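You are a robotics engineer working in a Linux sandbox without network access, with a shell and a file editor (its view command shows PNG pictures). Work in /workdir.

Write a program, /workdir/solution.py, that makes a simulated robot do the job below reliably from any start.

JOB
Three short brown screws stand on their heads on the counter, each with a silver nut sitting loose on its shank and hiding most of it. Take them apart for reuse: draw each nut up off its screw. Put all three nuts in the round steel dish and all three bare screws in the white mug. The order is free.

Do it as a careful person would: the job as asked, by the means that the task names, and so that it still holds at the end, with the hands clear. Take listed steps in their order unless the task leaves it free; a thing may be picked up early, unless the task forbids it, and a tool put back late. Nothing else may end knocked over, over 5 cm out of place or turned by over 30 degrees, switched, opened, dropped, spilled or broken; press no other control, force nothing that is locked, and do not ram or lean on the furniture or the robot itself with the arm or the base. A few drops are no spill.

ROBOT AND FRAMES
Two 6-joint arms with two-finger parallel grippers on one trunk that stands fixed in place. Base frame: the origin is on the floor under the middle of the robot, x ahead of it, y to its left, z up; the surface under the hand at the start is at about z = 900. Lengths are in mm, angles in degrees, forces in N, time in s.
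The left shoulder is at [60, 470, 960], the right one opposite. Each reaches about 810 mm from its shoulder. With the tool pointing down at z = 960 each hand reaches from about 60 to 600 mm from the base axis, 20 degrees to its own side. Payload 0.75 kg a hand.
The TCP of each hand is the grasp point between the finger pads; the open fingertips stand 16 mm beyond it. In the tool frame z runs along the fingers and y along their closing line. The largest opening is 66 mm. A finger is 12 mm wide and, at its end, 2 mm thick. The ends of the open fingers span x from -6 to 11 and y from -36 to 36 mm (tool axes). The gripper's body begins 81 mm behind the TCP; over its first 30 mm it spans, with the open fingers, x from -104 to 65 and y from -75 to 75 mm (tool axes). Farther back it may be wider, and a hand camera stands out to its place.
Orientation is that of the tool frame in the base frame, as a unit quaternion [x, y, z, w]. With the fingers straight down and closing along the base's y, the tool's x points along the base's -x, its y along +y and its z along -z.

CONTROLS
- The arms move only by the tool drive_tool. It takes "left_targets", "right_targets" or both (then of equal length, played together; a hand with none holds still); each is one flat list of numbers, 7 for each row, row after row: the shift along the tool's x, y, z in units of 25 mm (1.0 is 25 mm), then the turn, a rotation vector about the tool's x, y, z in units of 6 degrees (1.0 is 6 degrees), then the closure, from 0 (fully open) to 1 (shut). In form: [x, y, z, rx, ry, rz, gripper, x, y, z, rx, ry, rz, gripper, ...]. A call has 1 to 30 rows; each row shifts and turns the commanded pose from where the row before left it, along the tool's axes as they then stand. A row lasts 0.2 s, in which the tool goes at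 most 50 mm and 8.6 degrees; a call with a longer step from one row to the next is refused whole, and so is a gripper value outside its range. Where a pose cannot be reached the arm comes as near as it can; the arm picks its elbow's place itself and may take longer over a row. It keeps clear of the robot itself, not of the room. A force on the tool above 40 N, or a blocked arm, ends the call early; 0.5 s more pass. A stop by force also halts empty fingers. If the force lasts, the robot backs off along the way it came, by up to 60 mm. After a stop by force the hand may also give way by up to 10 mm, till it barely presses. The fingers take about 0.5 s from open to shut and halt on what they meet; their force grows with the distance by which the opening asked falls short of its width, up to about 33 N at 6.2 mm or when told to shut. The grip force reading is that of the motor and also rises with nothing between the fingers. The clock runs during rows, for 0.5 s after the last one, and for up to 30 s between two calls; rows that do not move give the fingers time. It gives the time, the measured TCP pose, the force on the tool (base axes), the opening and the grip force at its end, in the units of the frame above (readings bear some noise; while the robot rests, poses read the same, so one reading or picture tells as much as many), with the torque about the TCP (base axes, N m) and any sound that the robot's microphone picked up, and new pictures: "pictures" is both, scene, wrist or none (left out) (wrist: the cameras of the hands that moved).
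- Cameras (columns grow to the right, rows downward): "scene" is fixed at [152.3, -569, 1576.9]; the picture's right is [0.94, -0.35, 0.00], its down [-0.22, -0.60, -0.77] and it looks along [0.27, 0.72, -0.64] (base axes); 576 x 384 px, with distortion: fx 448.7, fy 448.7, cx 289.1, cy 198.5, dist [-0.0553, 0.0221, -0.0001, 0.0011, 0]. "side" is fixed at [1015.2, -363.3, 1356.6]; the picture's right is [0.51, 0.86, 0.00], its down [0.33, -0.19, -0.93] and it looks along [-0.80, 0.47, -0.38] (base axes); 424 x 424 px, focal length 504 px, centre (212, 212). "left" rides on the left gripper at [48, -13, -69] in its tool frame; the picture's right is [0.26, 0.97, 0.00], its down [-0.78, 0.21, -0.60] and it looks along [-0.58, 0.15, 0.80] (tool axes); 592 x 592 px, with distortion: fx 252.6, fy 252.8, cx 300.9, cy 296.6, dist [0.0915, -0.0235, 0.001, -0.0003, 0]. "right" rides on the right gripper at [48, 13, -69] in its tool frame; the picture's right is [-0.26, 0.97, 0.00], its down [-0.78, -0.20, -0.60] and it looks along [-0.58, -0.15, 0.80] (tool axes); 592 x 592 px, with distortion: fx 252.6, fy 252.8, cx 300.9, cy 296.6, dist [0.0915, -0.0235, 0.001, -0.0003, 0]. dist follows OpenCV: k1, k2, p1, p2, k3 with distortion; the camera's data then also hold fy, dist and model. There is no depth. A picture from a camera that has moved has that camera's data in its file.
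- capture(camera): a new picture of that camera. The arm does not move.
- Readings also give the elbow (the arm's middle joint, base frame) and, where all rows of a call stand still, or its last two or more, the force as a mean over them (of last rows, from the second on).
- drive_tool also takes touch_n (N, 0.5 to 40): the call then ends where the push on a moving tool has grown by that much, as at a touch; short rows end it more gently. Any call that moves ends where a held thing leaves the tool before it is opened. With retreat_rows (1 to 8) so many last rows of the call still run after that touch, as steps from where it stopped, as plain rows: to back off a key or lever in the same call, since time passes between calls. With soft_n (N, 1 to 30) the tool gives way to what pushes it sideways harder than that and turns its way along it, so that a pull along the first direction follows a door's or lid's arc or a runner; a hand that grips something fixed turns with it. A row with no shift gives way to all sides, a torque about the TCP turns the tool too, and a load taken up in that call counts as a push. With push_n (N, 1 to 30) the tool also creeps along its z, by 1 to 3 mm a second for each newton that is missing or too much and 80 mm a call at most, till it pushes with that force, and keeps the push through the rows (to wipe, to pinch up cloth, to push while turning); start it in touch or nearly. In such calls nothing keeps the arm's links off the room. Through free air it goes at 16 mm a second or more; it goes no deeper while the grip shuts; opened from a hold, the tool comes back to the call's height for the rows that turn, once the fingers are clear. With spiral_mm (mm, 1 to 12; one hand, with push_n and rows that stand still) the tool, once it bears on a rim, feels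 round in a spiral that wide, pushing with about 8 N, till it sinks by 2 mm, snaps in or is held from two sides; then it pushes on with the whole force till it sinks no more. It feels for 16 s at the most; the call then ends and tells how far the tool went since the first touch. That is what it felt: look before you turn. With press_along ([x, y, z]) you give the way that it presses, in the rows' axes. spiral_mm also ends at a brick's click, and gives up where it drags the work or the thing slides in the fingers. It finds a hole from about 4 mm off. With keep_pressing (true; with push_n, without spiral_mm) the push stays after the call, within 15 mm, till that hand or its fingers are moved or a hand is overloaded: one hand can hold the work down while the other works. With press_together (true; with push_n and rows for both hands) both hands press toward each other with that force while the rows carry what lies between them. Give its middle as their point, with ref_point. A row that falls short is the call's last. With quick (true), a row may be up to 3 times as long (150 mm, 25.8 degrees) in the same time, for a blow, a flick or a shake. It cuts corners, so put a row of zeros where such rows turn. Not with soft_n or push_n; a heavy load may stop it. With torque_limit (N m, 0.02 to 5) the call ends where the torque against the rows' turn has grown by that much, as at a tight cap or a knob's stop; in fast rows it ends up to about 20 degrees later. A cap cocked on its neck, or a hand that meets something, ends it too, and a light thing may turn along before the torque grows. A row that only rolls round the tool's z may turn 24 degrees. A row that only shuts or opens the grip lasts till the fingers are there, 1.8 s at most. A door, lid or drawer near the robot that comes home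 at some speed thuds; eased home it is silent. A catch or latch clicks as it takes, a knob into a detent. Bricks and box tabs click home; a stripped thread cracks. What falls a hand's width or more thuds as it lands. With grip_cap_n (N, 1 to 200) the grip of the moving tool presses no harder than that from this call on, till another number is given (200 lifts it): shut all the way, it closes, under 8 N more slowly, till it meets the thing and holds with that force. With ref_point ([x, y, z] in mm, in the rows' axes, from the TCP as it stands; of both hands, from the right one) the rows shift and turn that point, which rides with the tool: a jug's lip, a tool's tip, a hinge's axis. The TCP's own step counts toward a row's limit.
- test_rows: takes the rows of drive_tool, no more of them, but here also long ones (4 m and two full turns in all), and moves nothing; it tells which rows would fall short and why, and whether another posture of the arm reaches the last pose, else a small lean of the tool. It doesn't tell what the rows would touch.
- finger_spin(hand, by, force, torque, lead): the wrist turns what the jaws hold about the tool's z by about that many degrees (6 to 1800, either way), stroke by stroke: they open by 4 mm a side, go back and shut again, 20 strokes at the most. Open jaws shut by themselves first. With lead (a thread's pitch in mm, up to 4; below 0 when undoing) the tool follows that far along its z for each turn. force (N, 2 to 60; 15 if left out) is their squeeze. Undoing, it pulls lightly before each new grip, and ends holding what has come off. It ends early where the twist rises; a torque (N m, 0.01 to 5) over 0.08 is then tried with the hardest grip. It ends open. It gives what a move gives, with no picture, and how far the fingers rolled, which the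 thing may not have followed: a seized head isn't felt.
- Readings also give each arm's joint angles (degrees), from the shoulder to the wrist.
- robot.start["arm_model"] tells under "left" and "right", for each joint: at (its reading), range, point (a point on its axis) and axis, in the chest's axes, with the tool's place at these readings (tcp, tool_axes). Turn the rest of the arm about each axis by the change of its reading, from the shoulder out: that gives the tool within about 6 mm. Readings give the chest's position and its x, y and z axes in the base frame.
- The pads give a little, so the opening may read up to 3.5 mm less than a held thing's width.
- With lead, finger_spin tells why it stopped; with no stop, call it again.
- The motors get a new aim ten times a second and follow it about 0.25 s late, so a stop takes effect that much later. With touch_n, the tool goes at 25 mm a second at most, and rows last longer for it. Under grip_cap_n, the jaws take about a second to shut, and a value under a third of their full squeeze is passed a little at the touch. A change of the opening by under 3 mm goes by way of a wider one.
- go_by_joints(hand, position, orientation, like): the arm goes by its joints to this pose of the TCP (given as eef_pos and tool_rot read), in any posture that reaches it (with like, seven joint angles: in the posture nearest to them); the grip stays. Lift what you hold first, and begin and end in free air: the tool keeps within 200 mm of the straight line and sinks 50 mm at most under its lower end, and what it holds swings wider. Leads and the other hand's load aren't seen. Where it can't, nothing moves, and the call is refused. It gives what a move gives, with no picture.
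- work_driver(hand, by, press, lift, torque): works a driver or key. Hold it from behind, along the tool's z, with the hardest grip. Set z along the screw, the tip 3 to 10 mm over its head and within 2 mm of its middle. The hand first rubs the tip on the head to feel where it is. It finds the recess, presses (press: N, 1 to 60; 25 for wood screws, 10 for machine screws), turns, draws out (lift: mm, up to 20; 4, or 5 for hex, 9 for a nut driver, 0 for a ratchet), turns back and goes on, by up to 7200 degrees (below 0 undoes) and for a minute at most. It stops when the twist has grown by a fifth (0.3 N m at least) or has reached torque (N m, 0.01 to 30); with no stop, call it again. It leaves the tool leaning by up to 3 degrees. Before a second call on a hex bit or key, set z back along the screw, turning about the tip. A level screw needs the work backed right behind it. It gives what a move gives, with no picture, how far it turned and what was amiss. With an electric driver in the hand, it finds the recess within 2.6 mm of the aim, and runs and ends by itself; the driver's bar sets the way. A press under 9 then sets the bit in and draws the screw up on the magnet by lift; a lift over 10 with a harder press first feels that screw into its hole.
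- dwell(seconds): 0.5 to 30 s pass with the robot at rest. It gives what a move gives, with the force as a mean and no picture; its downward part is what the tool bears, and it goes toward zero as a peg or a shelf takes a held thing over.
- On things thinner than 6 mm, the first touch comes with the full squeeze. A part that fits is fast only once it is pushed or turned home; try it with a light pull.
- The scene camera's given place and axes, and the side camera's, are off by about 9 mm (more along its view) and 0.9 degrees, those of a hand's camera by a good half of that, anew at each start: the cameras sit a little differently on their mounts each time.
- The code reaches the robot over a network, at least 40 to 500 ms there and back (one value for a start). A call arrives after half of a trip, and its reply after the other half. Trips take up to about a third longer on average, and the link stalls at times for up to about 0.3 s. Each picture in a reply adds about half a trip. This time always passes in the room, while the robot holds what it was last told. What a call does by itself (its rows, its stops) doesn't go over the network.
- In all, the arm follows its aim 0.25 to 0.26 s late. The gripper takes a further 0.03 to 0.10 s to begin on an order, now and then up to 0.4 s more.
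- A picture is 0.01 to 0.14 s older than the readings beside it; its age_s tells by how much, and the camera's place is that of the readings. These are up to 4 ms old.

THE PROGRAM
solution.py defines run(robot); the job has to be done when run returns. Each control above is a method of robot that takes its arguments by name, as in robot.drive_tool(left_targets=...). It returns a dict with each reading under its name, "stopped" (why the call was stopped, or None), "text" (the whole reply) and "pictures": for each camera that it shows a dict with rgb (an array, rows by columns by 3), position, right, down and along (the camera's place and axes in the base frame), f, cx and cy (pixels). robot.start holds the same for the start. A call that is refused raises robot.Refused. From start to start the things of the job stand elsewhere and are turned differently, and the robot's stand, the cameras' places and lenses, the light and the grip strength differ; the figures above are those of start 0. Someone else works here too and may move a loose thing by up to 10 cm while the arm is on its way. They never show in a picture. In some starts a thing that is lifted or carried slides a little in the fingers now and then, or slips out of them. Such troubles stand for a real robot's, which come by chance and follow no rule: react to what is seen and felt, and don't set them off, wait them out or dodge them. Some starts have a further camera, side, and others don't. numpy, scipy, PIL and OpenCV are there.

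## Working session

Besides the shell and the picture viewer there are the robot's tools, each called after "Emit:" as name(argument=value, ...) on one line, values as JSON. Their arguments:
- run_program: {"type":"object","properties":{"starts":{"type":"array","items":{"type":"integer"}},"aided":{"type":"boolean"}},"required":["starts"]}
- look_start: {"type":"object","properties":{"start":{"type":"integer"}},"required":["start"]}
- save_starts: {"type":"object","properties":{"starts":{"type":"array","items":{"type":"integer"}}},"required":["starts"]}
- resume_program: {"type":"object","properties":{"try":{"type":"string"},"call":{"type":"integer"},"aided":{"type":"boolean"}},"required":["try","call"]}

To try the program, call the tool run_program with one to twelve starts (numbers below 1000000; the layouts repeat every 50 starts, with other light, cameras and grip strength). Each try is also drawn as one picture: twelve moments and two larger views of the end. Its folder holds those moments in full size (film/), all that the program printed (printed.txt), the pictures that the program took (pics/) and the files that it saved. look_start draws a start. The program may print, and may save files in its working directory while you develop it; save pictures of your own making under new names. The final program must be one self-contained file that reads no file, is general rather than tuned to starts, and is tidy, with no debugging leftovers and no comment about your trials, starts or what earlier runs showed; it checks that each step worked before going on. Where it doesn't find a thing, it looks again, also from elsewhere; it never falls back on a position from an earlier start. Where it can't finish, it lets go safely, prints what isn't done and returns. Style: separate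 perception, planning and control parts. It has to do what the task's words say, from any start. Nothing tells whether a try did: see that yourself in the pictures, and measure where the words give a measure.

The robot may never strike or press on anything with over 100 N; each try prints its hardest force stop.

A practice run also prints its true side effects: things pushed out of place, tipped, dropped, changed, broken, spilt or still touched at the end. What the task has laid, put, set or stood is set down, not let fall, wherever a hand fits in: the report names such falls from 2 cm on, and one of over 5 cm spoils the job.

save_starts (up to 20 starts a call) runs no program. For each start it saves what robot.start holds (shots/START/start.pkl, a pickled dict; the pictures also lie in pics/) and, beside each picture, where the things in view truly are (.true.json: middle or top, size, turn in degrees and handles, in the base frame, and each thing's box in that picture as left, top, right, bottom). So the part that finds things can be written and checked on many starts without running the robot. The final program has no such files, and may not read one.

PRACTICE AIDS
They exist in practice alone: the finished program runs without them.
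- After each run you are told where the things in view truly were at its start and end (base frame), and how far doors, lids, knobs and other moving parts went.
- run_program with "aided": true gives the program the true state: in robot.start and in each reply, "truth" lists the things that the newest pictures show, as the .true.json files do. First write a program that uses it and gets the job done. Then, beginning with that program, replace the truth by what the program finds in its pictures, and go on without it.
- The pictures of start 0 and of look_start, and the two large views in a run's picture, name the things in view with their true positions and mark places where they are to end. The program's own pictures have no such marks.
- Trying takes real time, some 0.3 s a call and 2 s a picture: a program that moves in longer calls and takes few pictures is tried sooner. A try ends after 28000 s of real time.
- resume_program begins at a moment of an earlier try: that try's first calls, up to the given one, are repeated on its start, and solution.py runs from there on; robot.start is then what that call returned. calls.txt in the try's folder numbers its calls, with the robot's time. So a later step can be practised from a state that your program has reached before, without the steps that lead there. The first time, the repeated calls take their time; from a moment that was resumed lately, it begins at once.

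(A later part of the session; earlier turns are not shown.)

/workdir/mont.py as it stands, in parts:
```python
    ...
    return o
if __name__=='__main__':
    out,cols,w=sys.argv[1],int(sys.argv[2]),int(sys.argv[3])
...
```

View /workdir/v/b.png

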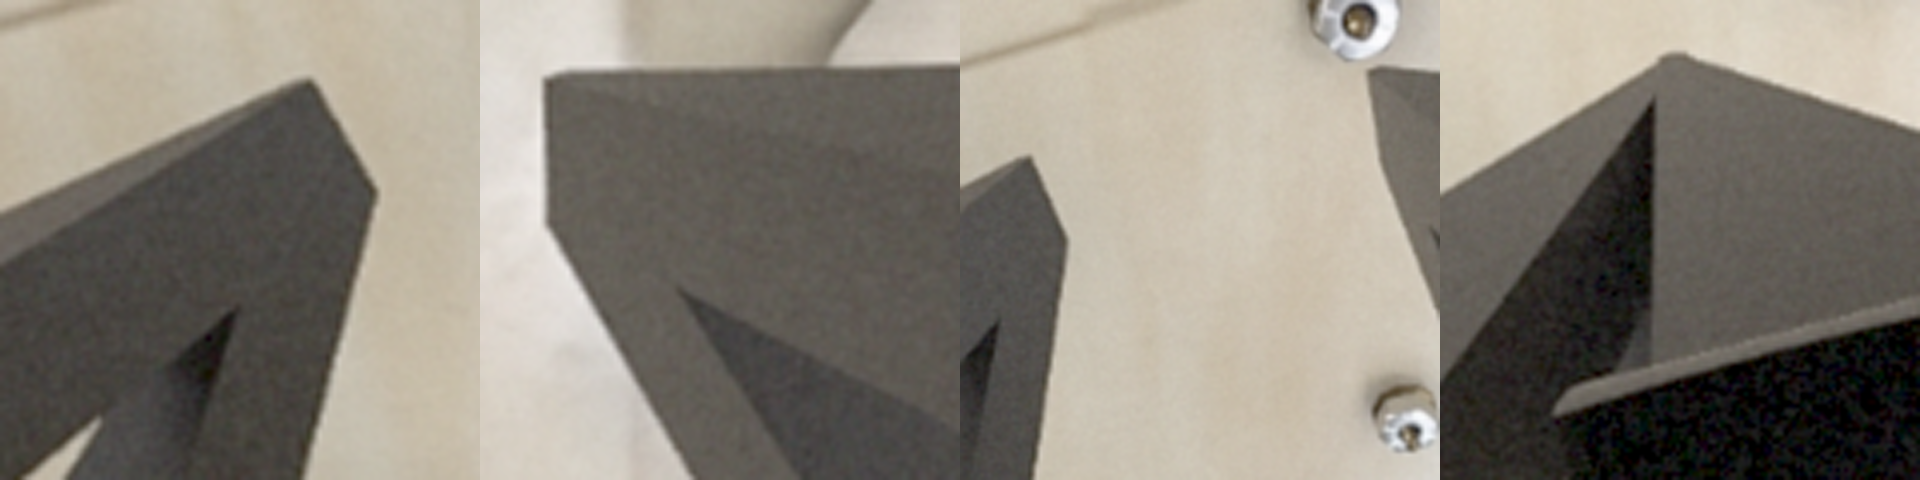

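```bash
cd /workdir; cat > geo.py <<'E'
import numpy as np, cv2, pickle
from scipy.spatial.transform import Rotation as Rot
from scipy.ndimage import map_coordinates
def K(p): return np.array([[p['f'],0,p['cx']],[0,p.get('fy',p['f']),p['cy']],[0,0,1.]])
def dist(p): return np.array(p.get('dist',np.zeros(5)),float)
def axes(p):
    R=np.array([p['right'],p['down'],p['along']]).T
    u,s,vt=np.linalg.svd(R); return u@vt
def projc(p,X):
    x=X[...,0]/X[...,2];y=X[...,1]/X[...,2];k1,k2,p1,p2,k3=dist(p)
    r2=x*x+y*y;d=1+k1*r2+k2*r2*r2
    return np.stack([p['f']*(x*d+2*p1*x*y+p2*(r2+2*x*x))+p['cx'],p.get('fy',p['f'])*(y*d+p1*(r2+2*y*y)+2*p2*x*y)+p['cy']],-1)
def rayc(p,uv):
    n=cv2.undistortPointsIter(np.array(uv,float).reshape(-1,1,2),K(p),dist(p),None,None,(3,30,1e-6)).reshape(-1,2)
    return np.c_[n,np.ones(len(n))]
def samp(im,uv): return map_coordinates(im,[uv[...,1],uv[...,0]],order=1,mode='nearest')
def tool(r,h): return np.array(r[h+'_eef_pos']),Rot.from_quat(r[h+'_tool_rot']).as_matrix()
E
python3 -c "
from geo import *
np.set_printoptions(precision=4,suppress=True)
for h in ('left','right'):
  T=[];Q=[]
  for i in range(20):
    s=pickle.load(open(f'shots/{i}/start.pkl','rb'));p=s['pictures'][h]
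    t,R=tool(s,h)
    T.append(R.T@(p['position']-t));Q.append(R.T@axes(p))
    if i<4: print(p['f'],p['fy'],p['cx'],p['cy'],p['dist'])
  print(h,np.mean(T,0),np.std(T,0));print(np.mean(Q,0),np.std(Q,0))
s=pickle.load(open(f'shots/0/start.pkl','rb'));p=s['pictures']['right']
c=np.mean(T,0);Rc=np.mean(Q,0)
for uv in [(194.5,256),(208.3,279.8),(393.2,205.5),(394,236.5),(130,284.5),(192.5,339.5),(479.5,203),(424,289.5)]:
    d=Rc@rayc(p,uv)[0]; print(uv,c+d*(16-c[2])/d[2], c+d*(33*np.sign(d[1])-c[1])/d[1])
"
```

```text
252.6 252.8 300.9 296.6 [ 0.0915 -0.0235  0.001  -0.0003  0.    ]
252.6 252.8 300.9 296.6 [ 0.0915 -0.0235  0.001  -0.0003  0.    ]
252.6 252.8 300.9 296.6 [ 0.0915 -0.0235  0.001  -0.0003  0.    ]
252.6 252.8 300.9 296.6 [ 0.0915 -0.0235  0.001  -0.0003  0.    ]
left [ 47.5196 -12.52   -68.4171] [0.8747 0.6748 0.7672]
[[ 0.2561 -0.7755 -0.5771]
 [ 0.9666  0.2054  0.153 ]
 [-0.0002 -0.597   0.8022]] [[0.001  0.0009 0.0012]
 [0.0003 0.001  0.0011]
 [0.001  0.0012 0.0009]]
252.6 252.8 300.9 296.6 [ 0.0915 -0.0235  0.001  -0.0003  0.    ]
252.6 252.8 300.9 296.6 [ 0.0915 -0.0235  0.001  -0.0003  0.    ]
252.6 252.8 300.9 296.6 [ 0.0915 -0.0235  0.001  -0.0003  0.    ]
252.6 252.8 300.9 296.6 [ 0.0915 -0.0235  0.001  -0.0003  0.    ]
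right [ 47.8191  12.7895 -68.5144] [0.3645 0.3315 0.2165]
[[-0.256  -0.7754 -0.5772]
 [ 0.9667 -0.2052 -0.1531]
 [ 0.0003 -0.5972  0.8021]] [[0.0008 0.0007 0.0009]
 [0.0002 0.0012 0.0011]
 [0.0015 0.0008 0.0006]]
(194.5, 256) [ 14.9566 -36.3275  16.    ] [ 17.183  -33.      10.2745]
(208.3, 279.8) [  4.2775 -36.4046  16.    ] [  7.2909 -33.      10.151 ]
(393.2, 205.5) [14.8768 34.9373 16.    ] [17.7583 33.      8.6074]
(394, 236.5) [ 3.9997 34.8432 16.    ] [ 7.6621 33.      8.9363]
(130, 284.5) [  9.7557 -66.1599  16.    ] [ 25.7429 -33.     -19.4973]
(192.5, 339.5) [-24.1567 -58.7262  16.    ] [  1.735  -33.     -14.4022]
(479.5, 203) [ 8.2222 60.6464 16.    ] [ 31.0969  33.     -32.823 ]
(424, 289.5) [-22.1677  45.2784  16.    ] [  4.282   33.     -15.9401]
```

```bash
cd /workdir; python3 -c "
from geo import *
np.set_printoptions(precision=2,suppress=True)
for i in range(20):
  o=[]
  for h in ('left','right'):
    s=pickle.load(open(f'shots/{i}/start.pkl','rb'));p=s['pictures'][h]
    t,R=tool(s,h)
    o+=[R.T@(p['position']-t),t]
  print(i,*o)
for tag,p_,R_,g,r in pickle.load(open('runs/002_start0/log.pkl','rb')):
  if 'right' in r['pictures']:
    p=r['pictures']['right'];t,R=tool(r,'right');print(R.T@(p['position']-t),t,p['age_s'])
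print(r['truth'])
"
```

```text
0 [ 46.81 -13.3  -68.82] [ 300.4  470.3 1164. ] [ 47.59  12.51 -68.84] [ 265.7 -117.5 1166. ]
1 [ 46.99 -13.01 -68.65] [ 262.7  123.9 1166.8] [ 47.41  12.79 -68.52] [ 254.4 -656.6 1159.3]
2 [ 47.28 -13.64 -68.63] [ 272.2  101.2 1166.7] [ 47.29  12.44 -68.82] [ 293.1 -198.9 1166.8]
3 [ 47.21 -11.71 -68.54] [ 264.6  119.8 1166.8] [ 47.88  13.28 -68.2 ] [ 261.  -650.5 1161.6]
4 [ 48.59 -12.01 -68.53] [ 271.9  103.3 1166.3] [ 48.25  13.01 -68.64] [ 262.9 -123.5 1166.7]
5 [ 47.22 -13.44 -68.63] [ 270.7  104.3 1166.1] [ 47.32  12.58 -68.34] [ 261.6 -648.9 1160.6]
6 [ 46.63 -12.78 -68.81] [ 269.3  109.5 1166.8] [ 47.28  13.45 -68.13] [ 261.6 -125.8 1166.5]
7 [ 48.45 -12.1  -68.51] [ 300.3  469.4 1163.1] [ 47.92  12.84 -68.72] [ 302.8 -185.4 1166.8]
8 [ 47.59 -11.69 -68.82] [ 300.5  470.4 1164.7] [ 47.89  12.94 -68.72] [ 289.6 -204.7 1166.8]
9 [ 48.91 -13.31 -68.64] [ 268.8  110.6 1166.1] [ 48.11  12.35 -68.21] [ 258.5 -131.5 1166.8]
10 [ 46.84 -12.04 -68.6 ] [ 300.4  470.6 1162. ] [ 47.72  13.28 -68.3 ] [ 287.3 -207.4 1167.4]
11 [ 48.19 -12.11 -68.84] [ 275.4   92.3 1166.1] [ 48.4   12.54 -68.52] [ 305.3 -179.5 1167. ]
12 [ 46.47 -11.72 -65.8 ] [ 300.5  470.3 1164.4] [ 48.26  13.14 -68.82] [ 292.5 -201.2 1167.3]
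13 [ 48.51 -13.21 -68.55] [ 272.   101.4 1166.5] [ 48.11  12.25 -68.51] [ 260.  -129.7 1166.9]
14 [ 48.57 -12.42 -68.43] [ 277.8   85.6 1165.1] [ 48.27  12.65 -68.51] [ 254.6 -139.6 1188.9]
15 [ 48.08 -11.81 -68.83] [ 268.   112.6 1166.3] [ 48.09  13.01 -68.65] [ 265.8 -115.8 1166.3]
16 [ 45.6  -11.53 -66.55] [ 261.8  125.8 1166.3] [ 47.72  12.81 -68.65] [ 266.7 -112.9 1165.9]
17 [ 46.71 -12.38 -68.67] [ 272.2  102.1 1165.8] [ 47.78  12.85 -68.22] [ 292.5 -200.  1167.5]
18 [ 48.39 -12.97 -68.87] [ 275.6   91.4 1165.8] [ 47.91  12.31 -68.44] [ 265.1 -117.4 1166.6]
19 [ 47.35 -13.2  -68.62] [ 300.7  470.5 1162.8] [ 47.19  12.75 -68.52] [ 292.3 -200.5 1167.5]
[ 47.38  12.55 -68.83] [ 330.6 -228.6 1047. ] 0.048
[ 47.58  12.6  -68.61] [ 331.  -229.4 1047. ] 0.031
[ 47.54  12.56 -68.63] [ 331.1 -229.8 1047. ] 0.035
[ 47.58  12.6  -68.71] [ 330.6 -229.6 1047.1] 0.022
[ 47.41  12.55 -68.73] [ 330.6 -229.7 1047.2] 0.035
[ 47.3   12.44 -68.59] [ 357.5 -203.  1002.9] 0.044
[ 47.68  12.72 -68.24] [ 361.2 -200.3  976.9] 0.044
[ 47.38  12.92 -68.43] [ 361.3 -200.   962.1] 0.025
[ 47.36  12.65 -68.49] [ 356.1 -204.6  954.7] 0.046
[{'name': 'nut', 'centre': [490.0, -210.0, 910.0], 'size': [19.0, 16.0, 8.0], 'yaw': -90.0, 'tilt': 0, 'foot_top_z': [906.0, 914.0]}, {'name': 'steel parts dish', 'centre': [504.0, 87.0, 921.0], 'size': [150.0, 146.0, 42.0], 'yaw': -76.0, 'tilt': 0, 'foot_top_z': [900.0, 942.0]}, {'name': 'tube screw', 'centre': [490.0, -210.0, 911.0], 'size': [21.0, 21.0, 22.0], 'yaw': -90.0, 'tilt': 0, 'foot_top_z': [900.0, 922.0]}, {'name': 'enamel mug', 'centre': [424.0, -82.0, 940.0], 'size': [118.0, 86.0, 80.0], 'yaw': -25.0, 'tilt': 0, 'foot_top_z': [900.0, 980.0], 'handles': [[475.0, -106.0, 951.0]]}, {'name': 'nut', 'centre': [360.0, -200.0, 910.0], 'size': [19.0, 16.0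, 8.0], 'yaw': -90.0, 'tilt': 0, 'foot_top_z': [906.0, 914.0]}, {'name': 'tube screw', 'centre': [360.0, -200.0, 911.0], 'size': [21.0, 21.0, 22.0], 'yaw': -90.0, 'tilt': 0, 'foot_top_z': [900.0, 922.0]}, {'name': 'nut', 'centre': [450.0, 210.0, 910.0], 'size': [19.0, 16.0, 8.0], 'yaw': -90.0, 'tilt': 0, 'foot_top_z': [906.0, 914.0]}, {'name': 'tube screw', 'centre': [450.0, 210.0, 911.0], 'size': [21.0, 21.0, 22.0], 'yaw': -90.0, 'tilt': 0, 'foot_top_z': [900.0, 922.0]}]
```

```bash
cd /workdir; cat > fing.py <<'E'
from geo import *
from scipy.optimize import least_squares
np.set_printoptions(precision=2,suppress=True,linewidth=200)
C0={'left':np.array([47.8,-12.7,-68.5]),'right':np.array([47.8,12.7,-68.5])}
def ortho(R): u,s,vt=np.linalg.svd(R); return u@vt
R0={'left':ortho(np.array([[0.2561,-0.7755,-0.5771],[0.9666,0.2053,0.153],[0,-0.5971,0.8022]])),'right':ortho(np.array([[-0.2561,-0.7755,-0.5771],[0.9666,-0.2053,-0.153],[0,-0.5971,0.8022]]))}
def lines(m,w):
    x1,x2,z,a,b,c,t,dw=m
    L=[]
    for s in (-1,1):
        y=s*(w/2+dw)
        L.append(((x1+1.5,y,z),(x2-1.5,y,z),s))
        L.append(((x1-a*25,y,z-25),(x1-a*2,y,z-2),s))
        L.append(((x2+2*b,y+s*(t+2*c),z-2),(x2+20*b,y+s*(t+20*c),z-20),s))
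    return L
def pts(m,w,h,p,e,n=8):
    Rc=Rot.from_rotvec(np.radians(e[3:])).as_matrix()@R0[h];c=C0[h]+e[:3]
    U=[];N=[]
    for A,B,s in lines(m,w):
        P=np.linspace(A,B,n);u=projc(p,(P-c)@Rc);d=np.gradient(u,axis=0);d/=np.linalg.norm(d,axis=1)[:,None]
        U.append(u);N.append(np.c_[d[:,1],-d[:,0]]*s)
    return np.vstack(U),np.vstack(N)
def edges(g,U,N,r):
    s=np.arange(-r,r+.01,.25);v=samp(g,U[:,None]+N[:,None]*s[None,:,None]);d=np.zeros_like(v);d[:,4:-4]=v[:,8:]-v[:,:-8]
    k=d.argmax(1);o=[]
    for i in range(len(U)):
        w=np.clip(d[i]-0.5*d[i,k[i]],0,None)*(abs(s-s[k[i]])<2.5);o.append((w*s).sum()/(w.sum()+1e-9))
    return U+N*np.array(o)[:,None],d.max(1)
if __name__=='__main__':
  m=np.array([0,10.5,16,.12,.3,.3,1,0.])
  D=[]
  for i in range(20):
    s=pickle.load(open(f'shots/{i}/start.pkl','rb'))
    for h in ('left','right'):
        p=s['pictures'][h];g=p['rgb'].mean(2);gb=cv2.GaussianBlur(np.clip(g,0,110),(0,0),2)
        best=(-1e9,)
        for dx in np.arange(-12,12.1,1.5):
          for dy in np.arange(-12,12.1,1.5):
            for dz in np.arange(-12,12.1,3):
              e=np.array([dx,dy,dz,0,0,0]);U,N=pts(m,66,h,p,e,3)
              sc=(samp(gb,U+3*N)-samp(gb,U-3*N)).sum()
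              if sc>best[0]:best=(sc,e)
        D.append([i,h,p,g,best[1]])
  for it,r in enumerate((8,5,4,3,3)):
    E=[]
    for d in D:
        i,h,p,g,e=d;U,N=pts(m,66,h,p,e);Q,st=edges(g,U,N,r);E.append((Q,st>15))
    def res1(m,e,d,Q,ok):
        U,N=pts(m,66,d[1],d[2],e);x=((U-Q)*N).sum(1)*ok/0.3
        return np.r_[np.sign(x)*np.sqrt(2*np.log1p(x*x/2)),e[:3]/3,e[3:]/0.35]
    def res(x): return np.concatenate([res1(x[:8],x[8+6*k:14+6*k],d,*E[k]) for k,d in enumerate(D)]+[[x[7]*10]])
    from scipy.sparse import lil_matrix
    S=lil_matrix((54*len(D)+1,8+6*len(D)));S[:,:8]=1
    for k in range(len(D)):S[54*k:54*k+54,8+6*k:14+6*k]=1
    o=least_squares(res,np.r_[m,np.concatenate([d[4] for d in D])],jac_sparsity=S,max_nfev=25,x_scale='jac');m=o.x[:8]
    for k,d in enumerate(D):d[4]=o.x[8+6*k:14+6*k]
    print(m.round(3).tolist(),o.cost)
  for k,d in enumerate(D):print(d[0],d[1],d[4],np.abs(o.fun[54*k:54*k+48]).mean().round(2))
  print(np.std([d[4] for d in D],0))
E
time python3 fing.py
```

```text
[-1.099, 9.828, 18.562, 0.175, 0.241, 0.305, -2.106, -0.069] 914.7506890373737
[-1.058, 9.822, 18.261, 0.176, 0.238, 0.328, -2.101, -0.065] 881.0350357332808
[-1.041, 9.834, 18.214, 0.176, 0.239, 0.323, -2.057, -0.067] 834.1650148552183
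[-1.026, 9.82, 18.189, 0.176, 0.24, 0.32, -1.976, -0.067] 803.934970512601
[-1.02, 9.833, 18.18, 0.176, 0.24, 0.321, -2.03, -0.066] 814.5389601993664
0 left [-3.76  4.47  4.07  1.14  0.16 -0.33] 0.29
0 right [-7.31 -1.75  8.21 -0.91 -0.57 -0.32] 0.47
1 left [-1.46  2.02 -1.85  0.65  0.14  0.16] 0.46
1 right [  6.73  -2.78 -13.68  -0.07   0.12  -0.21] 0.75
2 left [-0.55  0.62  1.46  0.99  0.22  0.26] 0.54
2 right [-2.22 -5.44  6.77 -0.6  -0.03  0.06] 0.27
3 left [ 0.23 -0.42 -3.86  0.74 -0.15  0.14] 0.46
3 right [ 4.92  0.08 -3.18 -1.29  0.2   0.44] 0.55
4 left [ 8.75  3.07 -5.33  0.49  0.66 -0.25] 0.45
4 right [-2.91 -1.23  4.5  -1.47 -0.05  0.17] 0.5
5 left [-0.16  0.12  6.19  1.04  0.03 -0.23] 0.61
5 right [-4.28  1.25  1.54 -0.85 -0.25 -0.37] 0.55
6 left [-0.36  3.84 -1.1   0.95  0.06  0.44] 0.44
6 right [-3.23  3.52 -5.23 -1.32 -0.47  0.16] 0.63
7 left [-1.25  2.4  -7.5   0.23  0.   -0.02] 0.42
7 right [ 5.45  3.76 -2.37 -1.31  0.35 -0.22] 0.73
8 left [ 1.33  6.95 -5.3   0.57  0.32 -0.07] 0.28
8 right [ 2.14  2.04  1.01 -1.28  0.04 -0.33] 0.55
9 left [-1.45 -5.14  8.94  1.59  0.02  0.01] 0.57
9 right [-1.54  2.19  2.39 -1.17 -0.55 -0.03] 0.61
10 left [ 1.34 -0.76  3.31  0.76  0.21  0.01] 0.34
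10 right [-4.54 -0.51  4.36 -1.3  -0.25 -0.02] 0.51
11 left [ 3.64  1.05 -4.14  0.71  0.16 -0.4 ] 0.43
11 right [-3.26 -4.03  9.81 -0.67  0.27  0.27] 0.44
12 left [ 8.08  0.12 -7.98  0.61  0.27 -0.16] 0.36
12 right [-2.56  3.36 -7.01 -1.16 -0.64  0.12] 0.62
13 left [-2.59  1.57  3.51  1.16 -0.16 -0.13] 0.42
13 right [-8.2  -3.56 13.26 -1.06 -0.46  0.05] 0.47
14 left [ 2.85  2.66 -2.05  1.16  0.27 -0.24] 0.54
14 right [ 2.8  -1.55 -0.39 -0.8  -0.14  0.28] 0.57
15 left [-0.87  2.49  6.33  0.95 -0.08  0.38] 0.47
15 right [-1.29 -5.2  -1.58 -0.48 -0.21  0.39] 0.4
16 left [  4.89   0.2  -10.87   0.86   0.18  -0.26] 0.48
16 right [-4.98 -7.54 10.46 -0.47 -0.47  0.09] 0.41
17 left [ 4.82  0.76 -8.03  1.06  0.16 -0.13] 0.61
17 right [ 2.12  0.32 -1.2  -0.87  0.26 -0.08] 0.45
18 left [ 4.32  9.81 -2.9   0.16  0.28 -0.46] 0.34
18 right [-4.76 -0.57  2.46 -1.14 -0.11  0.19] 0.48
19 left [-2.56 -3.91  4.72  1.39 -0.31  0.12] 0.5
19 right [ 1.38 -2.05 -7.57 -0.67 -0.17  0.43] 0.46
[3.99 3.41 6.17 0.97 0.29 0.25]
real	1m58.187s
user	1m54.298s
sys	0m0.324s
```

```bash
cd /workdir; cat > fing2.py <<'E'
from fing import *
import fing,os
def lines(m,w,h):
    x1,x2,z,a,ay,b1,c1,t1,b2,c2,t2,dw,tz=m
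    L=[]
    for s in (-1,1):
        near=(s>0)==(h=='right')
        b,c,t=(b1,c1,t1) if near else (b2,c2,t2)
        y=s*(w/2+dw)
        L.append(((x1+1.5,y,z),(x2-1.5,y,z+tz),s))
        L.append(((x1-a*40,y+s*ay*40,z-40),(x1-a*2,y+s*ay*2,z-2),s))
        L.append(((x2+2*b,y+s*(t+2*c),z-2),(x2+22*b,y+s*(t+22*c),z-22),s))
    return L
def pts(m,w,h,p,e,n=8):
    Rc=Rot.from_rotvec(np.radians(e[3:])).as_matrix()@R0[h];c=C0[h]+e[:3]
    L=lines(m,w,h)
    P=np.linspace([l[0] for l in L],[l[1] for l in L],n,axis=1);u=projc(p,(P-c)@Rc);d=np.gradient(u,axis=1);d/=np.linalg.norm(d,axis=2)[...,None]
    N=np.stack([d[...,1],-d[...,0]],-1)*np.array([l[2] for l in L])[:,None,None]
    return u.reshape(-1,2),N.reshape(-1,2)
m=np.array([-1,9.8,16,.176,0,.24,.3,0,.24,.3,0,0,0.]);M=len(m)
D=[]
for i in range(20):
    s=pickle.load(open(f'shots/{i}/start.pkl','rb'))
    for h in ('left','right'):
        p=s['pictures'][h];g=p['rgb'].mean(2);gb=cv2.GaussianBlur(np.clip(g,0,110),(0,0),2)
        U,N=pts(m,66,h,p,np.zeros(6),3);L=lines(m,66,h)
        P=np.linspace([l[0] for l in L],[l[1] for l in L],3,axis=1).reshape(-1,3)
        G=np.stack(np.meshgrid(np.arange(-12,12.1,1),np.arange(-12,12.1,1),np.arange(-20,20.1,2)),-1).reshape(-1,3)@R0[h].T
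        U=projc(p,(P[None]-C0[h]-G[:,None])@R0[h]);sc=(samp(gb,U+3*N)-samp(gb,U-3*N)).sum(1)
        D.append([i,h,[(p,g,66)],np.r_[G[sc.argmax()],0,0,0]])
for tag,p_,R_,g,r in pickle.load(open('runs/002_start0/log.pkl','rb')):
  if 'right' in r['pictures'] and r['right_opening']>20:
    p=r['pictures']['right'];D[1][2].append((p,p['rgb'].mean(2),r['right_opening']))
def res1(m,e,d,E):
    o=[]
    for (p,g,w),(Q,ok) in zip(d[2],E):
        U,N=pts(m,w,d[1],p,e);o.append(((U-Q)*N).sum(1)*ok/0.2)
    return np.concatenate(o+[e[:3]@R0[d[1]]/[3,3,7],e[3:]/0.35])
for it,r in enumerate((10,8,6,5,4,3,3,3,3,3,3,3)):
    n=M+6*len(D);H=np.zeros((n,n));b=np.zeros(n);RS=[]
    for k,d in enumerate(D):
        E=[]
        for p,g,w in d[2]:
            Q,st=edges(g,*pts(m,w,d[1],p,d[3]),r);E.append((Q,st>15))
        x=np.r_[m,d[3]];f=res1(m,d[3],d,E);RS.append(f)
        J=np.array([(res1(y[:M],y[M:],d,E)-f)/1e-4 for y in x+np.eye(len(x))*1e-4]).T
        w=1/(1+(f/(2 if it>4 else 10))**2);w[-6:]=1
        ix=np.r_[:M,M+6*k:M+6*k+6];H[np.ix_(ix,ix)]+=J.T@(J*w[:,None]);b[ix]-=J.T@(f*w)
    dx=np.linalg.solve(H+np.eye(n)*1e-2,b);m=m+dx[:M]
    for k,d in enumerate(D):d[3]=d[3]+dx[M+6*k:M+6*k+6]
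    print(m.round(3).tolist(),np.median(np.abs(np.concatenate(RS))))
print(np.sqrt(np.diag(np.linalg.inv(H))[:M]).round(3))
for k,d in enumerate(D[:12]):print(d[0],d[1],d[3],np.median(np.abs(RS[k][:-6])).round(2))
print(np.std([d[3] for d in D],0),np.std([d[3][:3]@R0[d[1]] for d in D],0))
for h in (0,1):print(np.mean([d[3] for d in D[h::2]],0));print(np.median([r[:48] for r in RS[h::2]],0).reshape(6,8))
pickle.dump({(d[0],d[1]):d[3] for d in D},open('mount.pkl','wb'))
E
time python3 fing2.py
```

```text
[-1.335, 8.787, 18.461, 0.311, 0.073, 0.209, 0.408, 1.341, 0.214, 0.399, 0.805, -0.03, -0.064] 3.6879108842579367
[-1.478, 8.464, 18.72, 0.356, 0.098, 0.203, 0.431, 2.041, 0.207, 0.42, 1.345, -0.079, -0.048] 0.62603374772173
[-1.527, 8.459, 18.829, 0.361, 0.101, 0.2, 0.443, 1.861, 0.203, 0.438, 1.167, -0.076, -0.053] 0.37540215250382336
[-1.536, 8.457, 18.848, 0.362, 0.102, 0.2, 0.443, 1.853, 0.202, 0.442, 1.124, -0.082, -0.047] 0.3493833024774727
[-1.552, 8.432, 18.879, 0.362, 0.101, 0.201, 0.438, 1.863, 0.202, 0.439, 1.179, -0.077, -0.042] 0.34809732752473
[-1.487, 8.473, 18.795, 0.362, 0.101, 0.201, 0.44, 1.832, 0.201, 0.445, 1.194, -0.079, -0.033] 0.3318708734020269
[-1.475, 8.475, 18.787, 0.362, 0.101, 0.2, 0.441, 1.838, 0.201, 0.443, 1.229, -0.079, -0.033] 0.31142597043234754
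[-1.468, 8.476, 18.78, 0.362, 0.101, 0.2, 0.441, 1.847, 0.202, 0.442, 1.254, -0.079, -0.034] 0.3102554238597777
[-1.466, 8.479, 18.781, 0.362, 0.101, 0.2, 0.442, 1.841, 0.202, 0.441, 1.247, -0.079, -0.035] 0.30950161113207186
[-1.466, 8.482, 18.78, 0.362, 0.101, 0.2, 0.442, 1.836, 0.202, 0.442, 1.237, -0.079, -0.035] 0.3102863114625135
[-1.466, 8.483, 18.78, 0.362, 0.101, 0.2, 0.442, 1.834, 0.202, 0.442, 1.233, -0.079, -0.035] 0.31013967454864566
[-1.466, 8.482, 18.78, 0.362, 0.101, 0.2, 0.442, 1.833, 0.201, 0.442, 1.231, -0.079, -0.035] 0.31074651666744546
[0.73 0.73 0.9  0.   0.   0.   0.01 0.17 0.   0.02 0.26 0.02 0.02]
0 left [-4.56  2.77  4.86  0.16  0.32 -0.43] 0.17
0 right [-8.53 -0.22  8.91  0.06 -0.17 -0.32] 0.35
1 left [-2.4   0.28 -1.12 -0.35  0.45  0.14] 0.28
1 right [  8.62  -3.29 -19.22   0.75   0.33  -1.04] 0.36
2 left [-1.18 -1.34  2.46 -0.18  0.4   0.27] 0.27
2 right [-2.6  -4.18  7.66  0.2  -0.03  0.05] 0.24
3 left [-0.31 -2.8  -2.69 -0.58 -0.12  0.05] 0.34
3 right [ 5.49  1.89 -1.6  -0.21 -0.29  0.34] 0.33
4 left [ 9.41  1.72 -4.   -0.34  0.29 -0.1 ] 0.3
4 right [-3.81 -0.05  5.19 -0.69  0.31  0.04] 0.4
5 left [-0.1  -1.85  7.64 -0.19 -0.26 -0.23] 0.31
5 right [-4.95  3.06  2.63  0.23 -0.2  -0.36] 0.24
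[4.85 3.73 7.8  0.42 0.31 0.41] [3.88 3.46 8.4 ]
[ 1.7   0.39 -1.85 -0.2   0.09  0.16]
[[-0.25 -0.19 -0.19  0.06  0.08  0.11  0.16  0.27]
 [ 0.04 -0.15 -0.17 -0.13 -0.07 -0.17  0.02  0.  ]
 [-0.09  0.16  0.1   0.07  0.07  0.15 -0.33 -0.25]
 [-0.    0.12  0.01 -0.03 -0.06 -0.01  0.03 -0.09]
 [ 0.    0.    0.06 -0.11 -0.1   0.    0.   -0.25]
 [ 0.   -0.01  0.    0.01  0.    0.08 -0.03  0.  ]]
[-1.67  0.46  1.81  0.01 -0.09 -0.06]
[[ 0.06  0.18  0.02 -0.16 -0.08  0.01 -0.11 -0.09]
 [ 0.02  0.    0.01 -0.04  0.    0.08  0.34 -0.09]
 [ 0.18 -0.    0.03 -0.01  0.06  0.14  0.    0.13]
 [-0.43 -0.25 -0.17  0.    0.07  0.03  0.24  0.34]
 [ 0.    0.11 -0.04  0.13 -0.   -0.03  0.08  0.07]
 [-0.17 -0.1  -0.01 -0.11  0.07  0.01  0.09 -0.05]]
real	0m6.354s
user	0m5.964s
sys	0m0.437s
```

```bash
cd /workdir; cat > kin.py <<'E'
import numpy as np
from scipy.spatial.transform import Rotation as Rot
class Kin:
    def __init__(s,start,h):
        m=start['arm_model'][h];s.ix=[i for i,a in enumerate(m['axis']) if np.any(a)]
        o=np.array([0,0,960.])
        s.at=np.array(m['at'])[s.ix];s.P=np.array(m['point'])[s.ix]+o;A=np.array(m['axis'])[s.ix];s.A=A/np.linalg.norm(A,axis=1)[:,None]
        s.t=np.array(m['tcp'])+o;s.R=Rot.from_matrix(np.array(m['tool_axes']).T).as_matrix()
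    def fk(s,q,full=False):
        R=np.eye(3);t=np.zeros(3);As=[];Ps=[]
        for a,p,d in zip(s.A,s.P,np.radians(q-s.at)):
            As.append(R@a);Ps.append(R@p+t)
            r=Rot.from_rotvec(a*d).as_matrix();t=t+R@(p-r@p);R=R@r
        p=R@s.t+t
        if full: return p,R@s.R,np.array(As),np.array(Ps)
        return p,R@s.R
    def ik(s,p,R,q):
        q=np.array(q,float)
        for i in range(30):
            a,B,As,Ps=s.fk(q,True);J=np.r_[np.cross(As,a-Ps).T,As.T*200]
            e=np.r_[p-a,Rot.from_matrix(R@B.T).as_rotvec()*200]
            if np.linalg.norm(e)<1e-3:break
            d=np.degrees(np.linalg.solve(J.T@J+np.eye(6)*1,J.T@e));q+=d*min(1,15/abs(d).max())
        return q
E
python3 -c "
from geo import *;from kin import *
np.set_printoptions(precision=2,suppress=True,linewidth=200)
s=pickle.load(open('shots/0/start.pkl','rb'));k=Kin(s,'right')
for tag,p,R,g,r in pickle.load(open('runs/002_start0/log.pkl','rb'))[2:-1]:
  q=np.array(r['right_joint angles'])[k.ix];qc=k.ik(p,R,q);t,Rm=tool(r,'right')
  print(tag,q,qc-q,k.fk(q)[0]-t)
"
```

```text
still [ 59.7  16.6  46.5   0.  117.7  59.6] [ 0.03 -0.    0.1   0.05 -0.2  -0.01] [ 0.11 -0.29  0.34]
a [41.7  1.1 91.2  0.1 88.4 41.8] [-0.07 -0.73  0.3  -0.07 -0.24 -0.22] [ 0.    0.02 -0.03]
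g [41.5  1.  91.3  0.2 88.4 41.6] [ 0.13 -0.63  0.2  -0.17 -0.24 -0.02] [-0.18 -0.21  0.09]
g [41.5  1.  91.3  0.2 88.4 41.6] [ 0.13 -0.63  0.2  -0.17 -0.24 -0.02] [-0.28  0.19  0.09]
g [41.5  1.  91.3  0.3 88.5 41.6] [ 0.13 -0.63  0.2  -0.27 -0.34 -0.02] [-0.27  0.02 -0.01]
g [41.5  1.  91.3  0.2 88.5 41.6] [ 0.13 -0.63  0.2  -0.17 -0.34 -0.02] [-0.04 -0.14 -0.11]
b [41.8  8.6 90.1  0.2 81.4 41.7] [ 0.19  0.72 -0.48 -0.17 -0.3   0.23] [ 0.28  0.03 -0.36]
b [41.8  9.8 93.6  0.2 75.9 41.8] [ 0.19  0.67  0.29 -0.17 -0.22  0.13] [-0.37  0.04 -0.73]
b [41.7 10.5 95.4  0.3 73.3 41.8] [ 0.29  0.73  0.39 -0.26 -0.29  0.13] [ 0.17 -0.2   0.05]
x [41.7 10.6 95.4  0.3 73.3 41.8] [ 0.19  0.77  0.21 -0.27 -0.24  0.03] [ 0.37 -0.1  -0.15]
x [41.7 10.7 95.4  0.3 73.3 41.7] [ 0.1   0.8   0.02 -0.27 -0.18  0.04] [ 0.17 -0.1   0.04]
x [41.6 10.9 95.4  0.3 73.3 41.7] [ 0.1   0.74 -0.17 -0.27 -0.13 -0.05] [ 0.15 -0.02  0.33]
x [41.6 11.1 95.4  0.3 73.3 41.6] [ 0.01  0.67 -0.36 -0.27 -0.07 -0.05] [-0.36  0.17  0.02]
x [41.4 11.2 95.4  0.3 73.3 41.5] [ 0.12  0.71 -0.56 -0.27 -0.01 -0.04] [-0.02 -0.49 -0.29]
x [41.4 11.2 95.3  0.3 73.3 41.5] [ 0.21  0.57 -0.26 -0.27 -0.07  0.05] [ 0.25 -0.26  0.11]
x [41.4 11.2 95.3  0.3 73.3 41.5] [ 0.3   0.44 -0.07 -0.27 -0.13  0.15] [ 0.25 -0.26  0.11]
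x [41.5 11.2 95.3  0.3 73.3 41.5] [ 0.3   0.3   0.12 -0.27 -0.18  0.24] [ 0.08 -0.03  0.21]
x [41.5 11.2 95.4  0.3 73.3 41.5] [ 0.39  0.17  0.21 -0.27 -0.24  0.33] [-0.09 -0.56  0.01]
x [41.7 11.2 95.4  0.3 73.2 41.7] [ 0.29  0.03  0.39 -0.26 -0.19  0.23] [0.23 0.03 0.21]
x [41.8 11.2 95.6  0.3 73.2 41.8] [ 0.28 -0.1   0.38 -0.26 -0.25  0.22] [-0.09 -0.41 -0.29]
x [42.  11.2 95.7  0.3 73.1 41.9] [ 0.18 -0.23  0.47 -0.26 -0.2   0.22] [-0.14  0.23  0.01]
x [42.  11.2 95.9  0.3 73.1 41.9] [ 0.27 -0.37  0.46 -0.26 -0.25  0.32] [ 0.11  0.16 -0.1 ]
x [42.1 11.2 96.1  0.3 73.  42. ] [ 0.27 -0.5   0.44 -0.26 -0.21  0.31] [ 0.35 -0.16  0.01]
x [42.1 11.2 96.2  0.3 73.  42. ] [ 0.36 -0.63  0.53 -0.26 -0.26  0.41] [ 0.18 -0.5  -0.29]
y [42.1 11.2 96.2  0.3 73.  42. ] [ 0.47 -0.51  0.36 -0.26 -0.21  0.51] [ 0.38 -0.4  -0.19]
y [42.4 11.1 96.3  0.3 73.  42.3] [ 0.28 -0.29  0.09 -0.26 -0.16  0.32] [-0.21 -0.18  0.11]
y [42.4 11.1 96.3  0.3 73.  42.3] [ 0.38 -0.17 -0.08 -0.26 -0.11  0.42] [-0.01 -0.38  0.01]
y [42.6 11.1 96.2  0.3 73.  42.6] [ 0.28 -0.05 -0.16 -0.26 -0.06  0.23] [ 0.52 -0.2   0.31]
y [42.8 11.1 96.2  0.3 73.  42.7] [ 0.19  0.08 -0.33 -0.26 -0.01  0.23] [-0.44  0.02  0.11]
y [42.8 11.1 96.2  0.3 73.  42.7] [ 0.08 -0.05 -0.16 -0.26 -0.06  0.13] [-0.54 -0.18 -0.09]
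y [42.7 11.1 96.2  0.3 73.  42.7] [ 0.08 -0.17  0.02 -0.26 -0.11  0.02] [-0.46 -0.29 -0.09]
y [42.7 11.1 96.2  0.3 73.  42.7] [-0.02 -0.29  0.19 -0.26 -0.16 -0.08] [-0.46 -0.19 -0.09]
y [42.5 11.1 96.2  0.3 72.9 42.6] [ 0.07 -0.41  0.36 -0.26 -0.11 -0.09] [ 0.35 -0.38  0.01]
y [42.4 11.1 96.4  0.3 72.9 42.5] [ 0.06 -0.53  0.33 -0.26 -0.16 -0.09] [-0.02 -0.28 -0.09]
y [42.4 11.1 96.4  0.3 72.9 42.4] [-0.04 -0.65  0.49 -0.26 -0.21 -0.1 ] [0.08 0.02 0.21]
y [42.2 11.1 96.5  0.3 72.9 42.2] [ 0.05 -0.77  0.56 -0.26 -0.25 -0.  ] [-0.05  0.14 -0.28]
y [42.1 11.  96.8  0.3 72.8 42.1] [ 0.05 -0.79  0.43 -0.26 -0.2  -0.01] [-0.04  0.05  0.22]
y [42.  11.  96.9  0.3 72.8 42.1] [ 0.04 -0.91  0.5  -0.26 -0.25 -0.12] [ 0.15 -0.31  0.23]
y [41.9 11.  97.2  0.3 72.7 41.9] [ 0.03 -1.03  0.36 -0.26 -0.19 -0.02] [ 0.33 -0.12 -0.16]
z [41.9 11.  97.2  0.3 72.7 41.9] [ 0.03 -1.09  0.24 -0.26 -0.02 -0.02] [ 0.33 -0.02 -0.16]
z [41.7 10.9 97.2  0.3 72.7 41.8] [ 0.23 -1.05  0.12 -0.26  0.16  0.08] [ 0.47 -0.14  0.44]
z [41.7 10.9 97.3  0.3 72.8 41.8] [ 0.23 -1.1  -0.11 -0.26  0.24  0.08] [-0.07 -0.61 -0.25]
z [41.7 10.8 97.3  0.3 73.  41.8] [ 0.23 -1.06 -0.23 -0.27  0.22  0.08] [-0.18 -0.46 -0.14]
z [41.7 10.8 97.2  0.3 73.3 41.8] [ 0.23 -1.11 -0.25 -0.27  0.1   0.08] [ 0.52 -0.12  0.27]
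z [41.7 10.8 97.2  0.3 73.6 41.8] [ 0.23 -1.16 -0.38 -0.27 -0.02  0.08] [ 0.14 -0.51 -0.2 ]
z [41.7 10.8 97.1  0.3 73.6 41.8] [ 0.23 -1.22 -0.41 -0.27  0.16  0.08] [ 0.22 -0.27 -0.22]
z [41.7 10.6 97.1  0.3 73.7 41.8] [ 0.23 -1.07 -0.53 -0.27  0.24  0.08] [ 0.28 -0.49  0.27]
z [41.7 10.6 97.   0.3 73.9 41.8] [ 0.23 -1.12 -0.56 -0.27  0.22  0.08] [ 0.34 -0.31 -0.12]
z [41.7 10.5 96.8  0.3 74.1 41.8] [ 0.23 -1.07 -0.49 -0.27  0.19  0.08] [ 0.08 -0.29  0.37]
z [41.7 10.5 96.8  0.3 74.1 41.8] [ 0.23 -1.02 -0.36 -0.27  0.02  0.08] [-0.12 -0.39 -0.03]
z [41.7 10.5 96.7  0.3 74.1 41.8] [ 0.23 -0.97 -0.13 -0.27 -0.16  0.08] [ 0.15 -0.26  0.06]
z [41.7 10.5 96.7  0.3 73.9 41.8] [ 0.23 -0.92 -0.01 -0.27 -0.14  0.08] [ 0.37 -0.3  -0.16]
z [41.7 10.4 96.7  0.3 73.8 41.8] [ 0.23 -0.76  0.12 -0.27 -0.22  0.08] [ 0.64 -0.16  0.43]
z [41.7 10.4 96.8  0.3 73.7 41.8] [ 0.23 -0.71  0.15 -0.27 -0.3   0.08] [ 0.22 -0.46 -0.07]
z [41.7 10.4 96.8  0.3 73.6 41.8] [ 0.23 -0.66  0.27 -0.27 -0.38  0.08] [ 0.09 -0.53  0.02]
z [41.7 10.4 96.8  0.3 73.4 41.8] [ 0.23 -0.6   0.39 -0.26 -0.36  0.08] [ 0.31 -0.27  0.02]
z [41.7 10.4 96.9  0.3 73.2 41.8] [ 0.23 -0.55  0.42 -0.26 -0.34  0.08] [-0.05 -0.44 -0.39]
z [41.7 10.4 97.   0.3 72.9 41.8] [ 0.23 -0.49  0.44 -0.26 -0.22  0.08] [ 0.36  0.02 -0.29]
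z [41.7 10.4 97.1  0.3 72.8 41.8] [ 0.23 -0.43  0.46 -0.26 -0.29  0.08] [ 0.24 -0.19 -0.49]
z [41.7 10.3 97.1  0.3 72.8 41.8] [ 0.23 -0.33  0.46 -0.26 -0.29  0.08] [ 0.35 -0.08  0.3 ]
```

```bash
cd /workdir; cat > armlib.py <<'E'
import numpy as np, pickle, time, cv2
from scipy.spatial.transform import Rotation as Rot
DOWN=np.diag([-1.,1,-1])
def turn(v): return Rot.from_rotvec(v,degrees=True).as_matrix()
def turn_of(R): return Rot.from_matrix(R).as_rotvec(degrees=True)
def ortho(R): return Rot.from_matrix(R).as_matrix()
class Chain:
    def __init__(s,start,h):
        m=start['arm_model'][h];s.ix=[i for i,a in enumerate(m['axis']) if np.any(a)]
        o=np.array(start['chest position'])
        s.at=np.array(m['at'])[s.ix];s.P=np.array(m['point'])[s.ix]+o;A=np.array(m['axis'])[s.ix];s.A=A/np.linalg.norm(A,axis=1)[:,None]
        s.t=np.array(m['tcp'])+o;s.R=ortho(np.array(m['tool_axes']).T)
    def frames(s,q):
        R=np.eye(3);t=np.zeros(3);As=[];Ps=[]
        for a,p,r in zip(s.A,s.P,turn(s.A*(q-s.at)[:,None])):
            As.append(R@a);Ps.append(R@p+t)
            t=t+R@(p-r@p);R=R@r
        return R@s.t+t,R@s.R,np.array(As),np.array(Ps)
    def fk(s,q): return s.frames(q)[:2]
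    def ik(s,p,R,q):
        q=np.array(q,float)
        for i in range(30):
            a,B,As,Ps=s.frames(q);J=np.r_[np.cross(As,a-Ps).T,As.T*200]
            e=np.r_[p-a,np.radians(turn_of(R@B.T))*200]
            if np.linalg.norm(e)<1e-2:break
            d=np.degrees(np.linalg.solve(J.T@J+np.eye(6)*1,J.T@e));q+=d*min(1,15/abs(d).max())
        return q
LOG=[]
class Arm:
    def __init__(s,robot,h):
        s.robot=robot;s.h=h;s.k=Chain(robot.start,h);s.read(robot.start)
        s.w=np.array([.15,.7,.4,.2,.2,.15]);s.L=np.zeros(6);s.side=np.zeros(6);s.g=0
    def read(s,r):
        h=s.h;s.r=r;s.p=np.array(r[h+'_eef_pos']);s.R=Rot.from_quat(r[h+'_tool_rot']).as_matrix()
        s.q=s.k.ik(s.p,s.R,np.array(r[h+'_joint angles'])[s.k.ix]);s.open=r[h+'_opening']
    def go(s,p,R=None,op=None,step=30,pics=None,tag='',rest=1,**kw):
        p=np.array(p,float);R=s.R if R is None else R
        if op is not None:s.g=1-op/66
        rv=turn_of(s.R.T@R)
        n=int(max(1,np.ceil(np.linalg.norm(p-s.p)/step),np.ceil(np.linalg.norm(rv)/6.5)))
        fr=np.linspace(0,1,n+1)[1:]
        if np.linalg.norm(p-s.p)/n>10: fr=np.r_[fr[:-1],1-.35/n,1-.1/n,1]
        Q=[s.q]
        for f in fr:Q.append(s.k.ik(s.p+f*(p-s.p),s.R@turn(rv*f),Q[-1]))
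        C=[s.q+s.L];L=s.L;anchor=s.q
        for i,q in enumerate(Q[1:]):
            mv=abs(q-anchor)>0.04
            L=np.where(mv,s.w*np.sign(q-anchor),L);anchor=np.where(mv,q,anchor)
            if i==0:C.append(s.q+L)
            C.append(anchor+L)
        P=[s.k.fk(c) for c in C];rows=[]
        for (a,A),(b,B) in zip(P,P[1:]):rows+=[*(A.T@(b-a)/25),*(turn_of(A.T@B)/6),s.g]
        rows+=[0,0,0,0,0,0,s.g]*rest
        kw[s.h+'_targets']=[float(x) for x in rows]
        if pics:kw['pictures']=pics
        q0=s.q;r=s.robot.drive_tool(**kw);s.read(r)
        lag=C[-1]-s.q;sg=np.sign(L)
        Qa=np.array(Q);moved=np.where(sg>0,s.q-Qa.min(0),Qa.max(0)-s.q)>0.12
        if r['stopped']: s.L=np.zeros(6);s.side=np.zeros(6)
        else:
            if abs(Q[-1]-q0).max()<12:
                rev=moved&(s.side==-sg);s.w=np.clip(s.w+rev*0.25*(lag*sg-s.w),.05,1.6)
            s.L=np.where(moved,sg*s.w,np.clip(lag,-s.w,s.w));s.side=np.where(moved,sg,np.where(abs(lag)>s.w,0,s.side))
        print(s.h,tag,'t',r['t'],p.round(1),'err',(s.p-p).round(1),'dq',(s.q-Q[-1]).round(2),'w',s.w.round(2),'F',r[s.h+'_contact_force'],'op',s.open,r[s.h+'_grasp_force'],r['stopped'] or '')
        LOG.append((s.h,tag,p,R,r));return r
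def att(yaw,tilt=0,az=None):
    az=np.radians(yaw if az is None else az)
    return turn(tilt*np.array([np.sin(az),-np.cos(az),0]))@turn([0,0,yaw])@DOWN
np.set_printoptions(suppress=True,linewidth=250)
E
cat armlib.py - > solution.py <<'E'
def run(robot):
    A={h:Arm(robot,h) for h in ('left','right')}
    rng=np.random.default_rng(0)
    for h,sg in (('left',1),('right',-1)):A[h].go([280,sg*330,1165],att(0),pics='both')
    for h,sg in (('right',-1),('left',1)):
        a=A[h]
        for x,y,z,dy,tilt in [(300,250,1100,40,0),(300,250,1040,0,0),(420,280,1040,0,0),(520,250,1040,0,0),(520,250,1040,45,0),(450,150,1040,45,0),(450,150,1040,-45,0),(450,150,1120,0,0),(500,50,1060,0,20),(400,-30,1060,0,25),(400,-30,1060,45,25),(320,30,1060,50,0),(320,30,1060,0,0),(280,130,1120,60,0)]:
            az=np.degrees(np.arctan2(sg*y-sg*470,x-60))
            a.go([x,sg*y,z],att(az+sg*dy,tilt,az),pics='wrist',tag='big')
        p=np.array([430,sg*200,1040.]);R=att(-sg*30)
        a.go(p,R,pics='wrist',tag='fine')
        for d in ([0,0,-15],[0,0,0],[0,0,15],[0,0,-15],[0,0,15],[0,0,-3],[3,0,0],[0,3,0],[-3,0,0],[0,-3,0],[0,0,3],[1,1,-1],[0,0,-20],[20,0,0],[0,20,0],[-20,0,0],[0,-20,0]):
            p=p+d;a.go(p,R,step=8,tag='fine',pics='wrist' if np.linalg.norm(d)>10 else None)
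        a.go([280,sg*330,1165],att(0))
    pickle.dump((robot.start,LOG),open('log.pkl','wb'))
E
```

```text
(no output)
```

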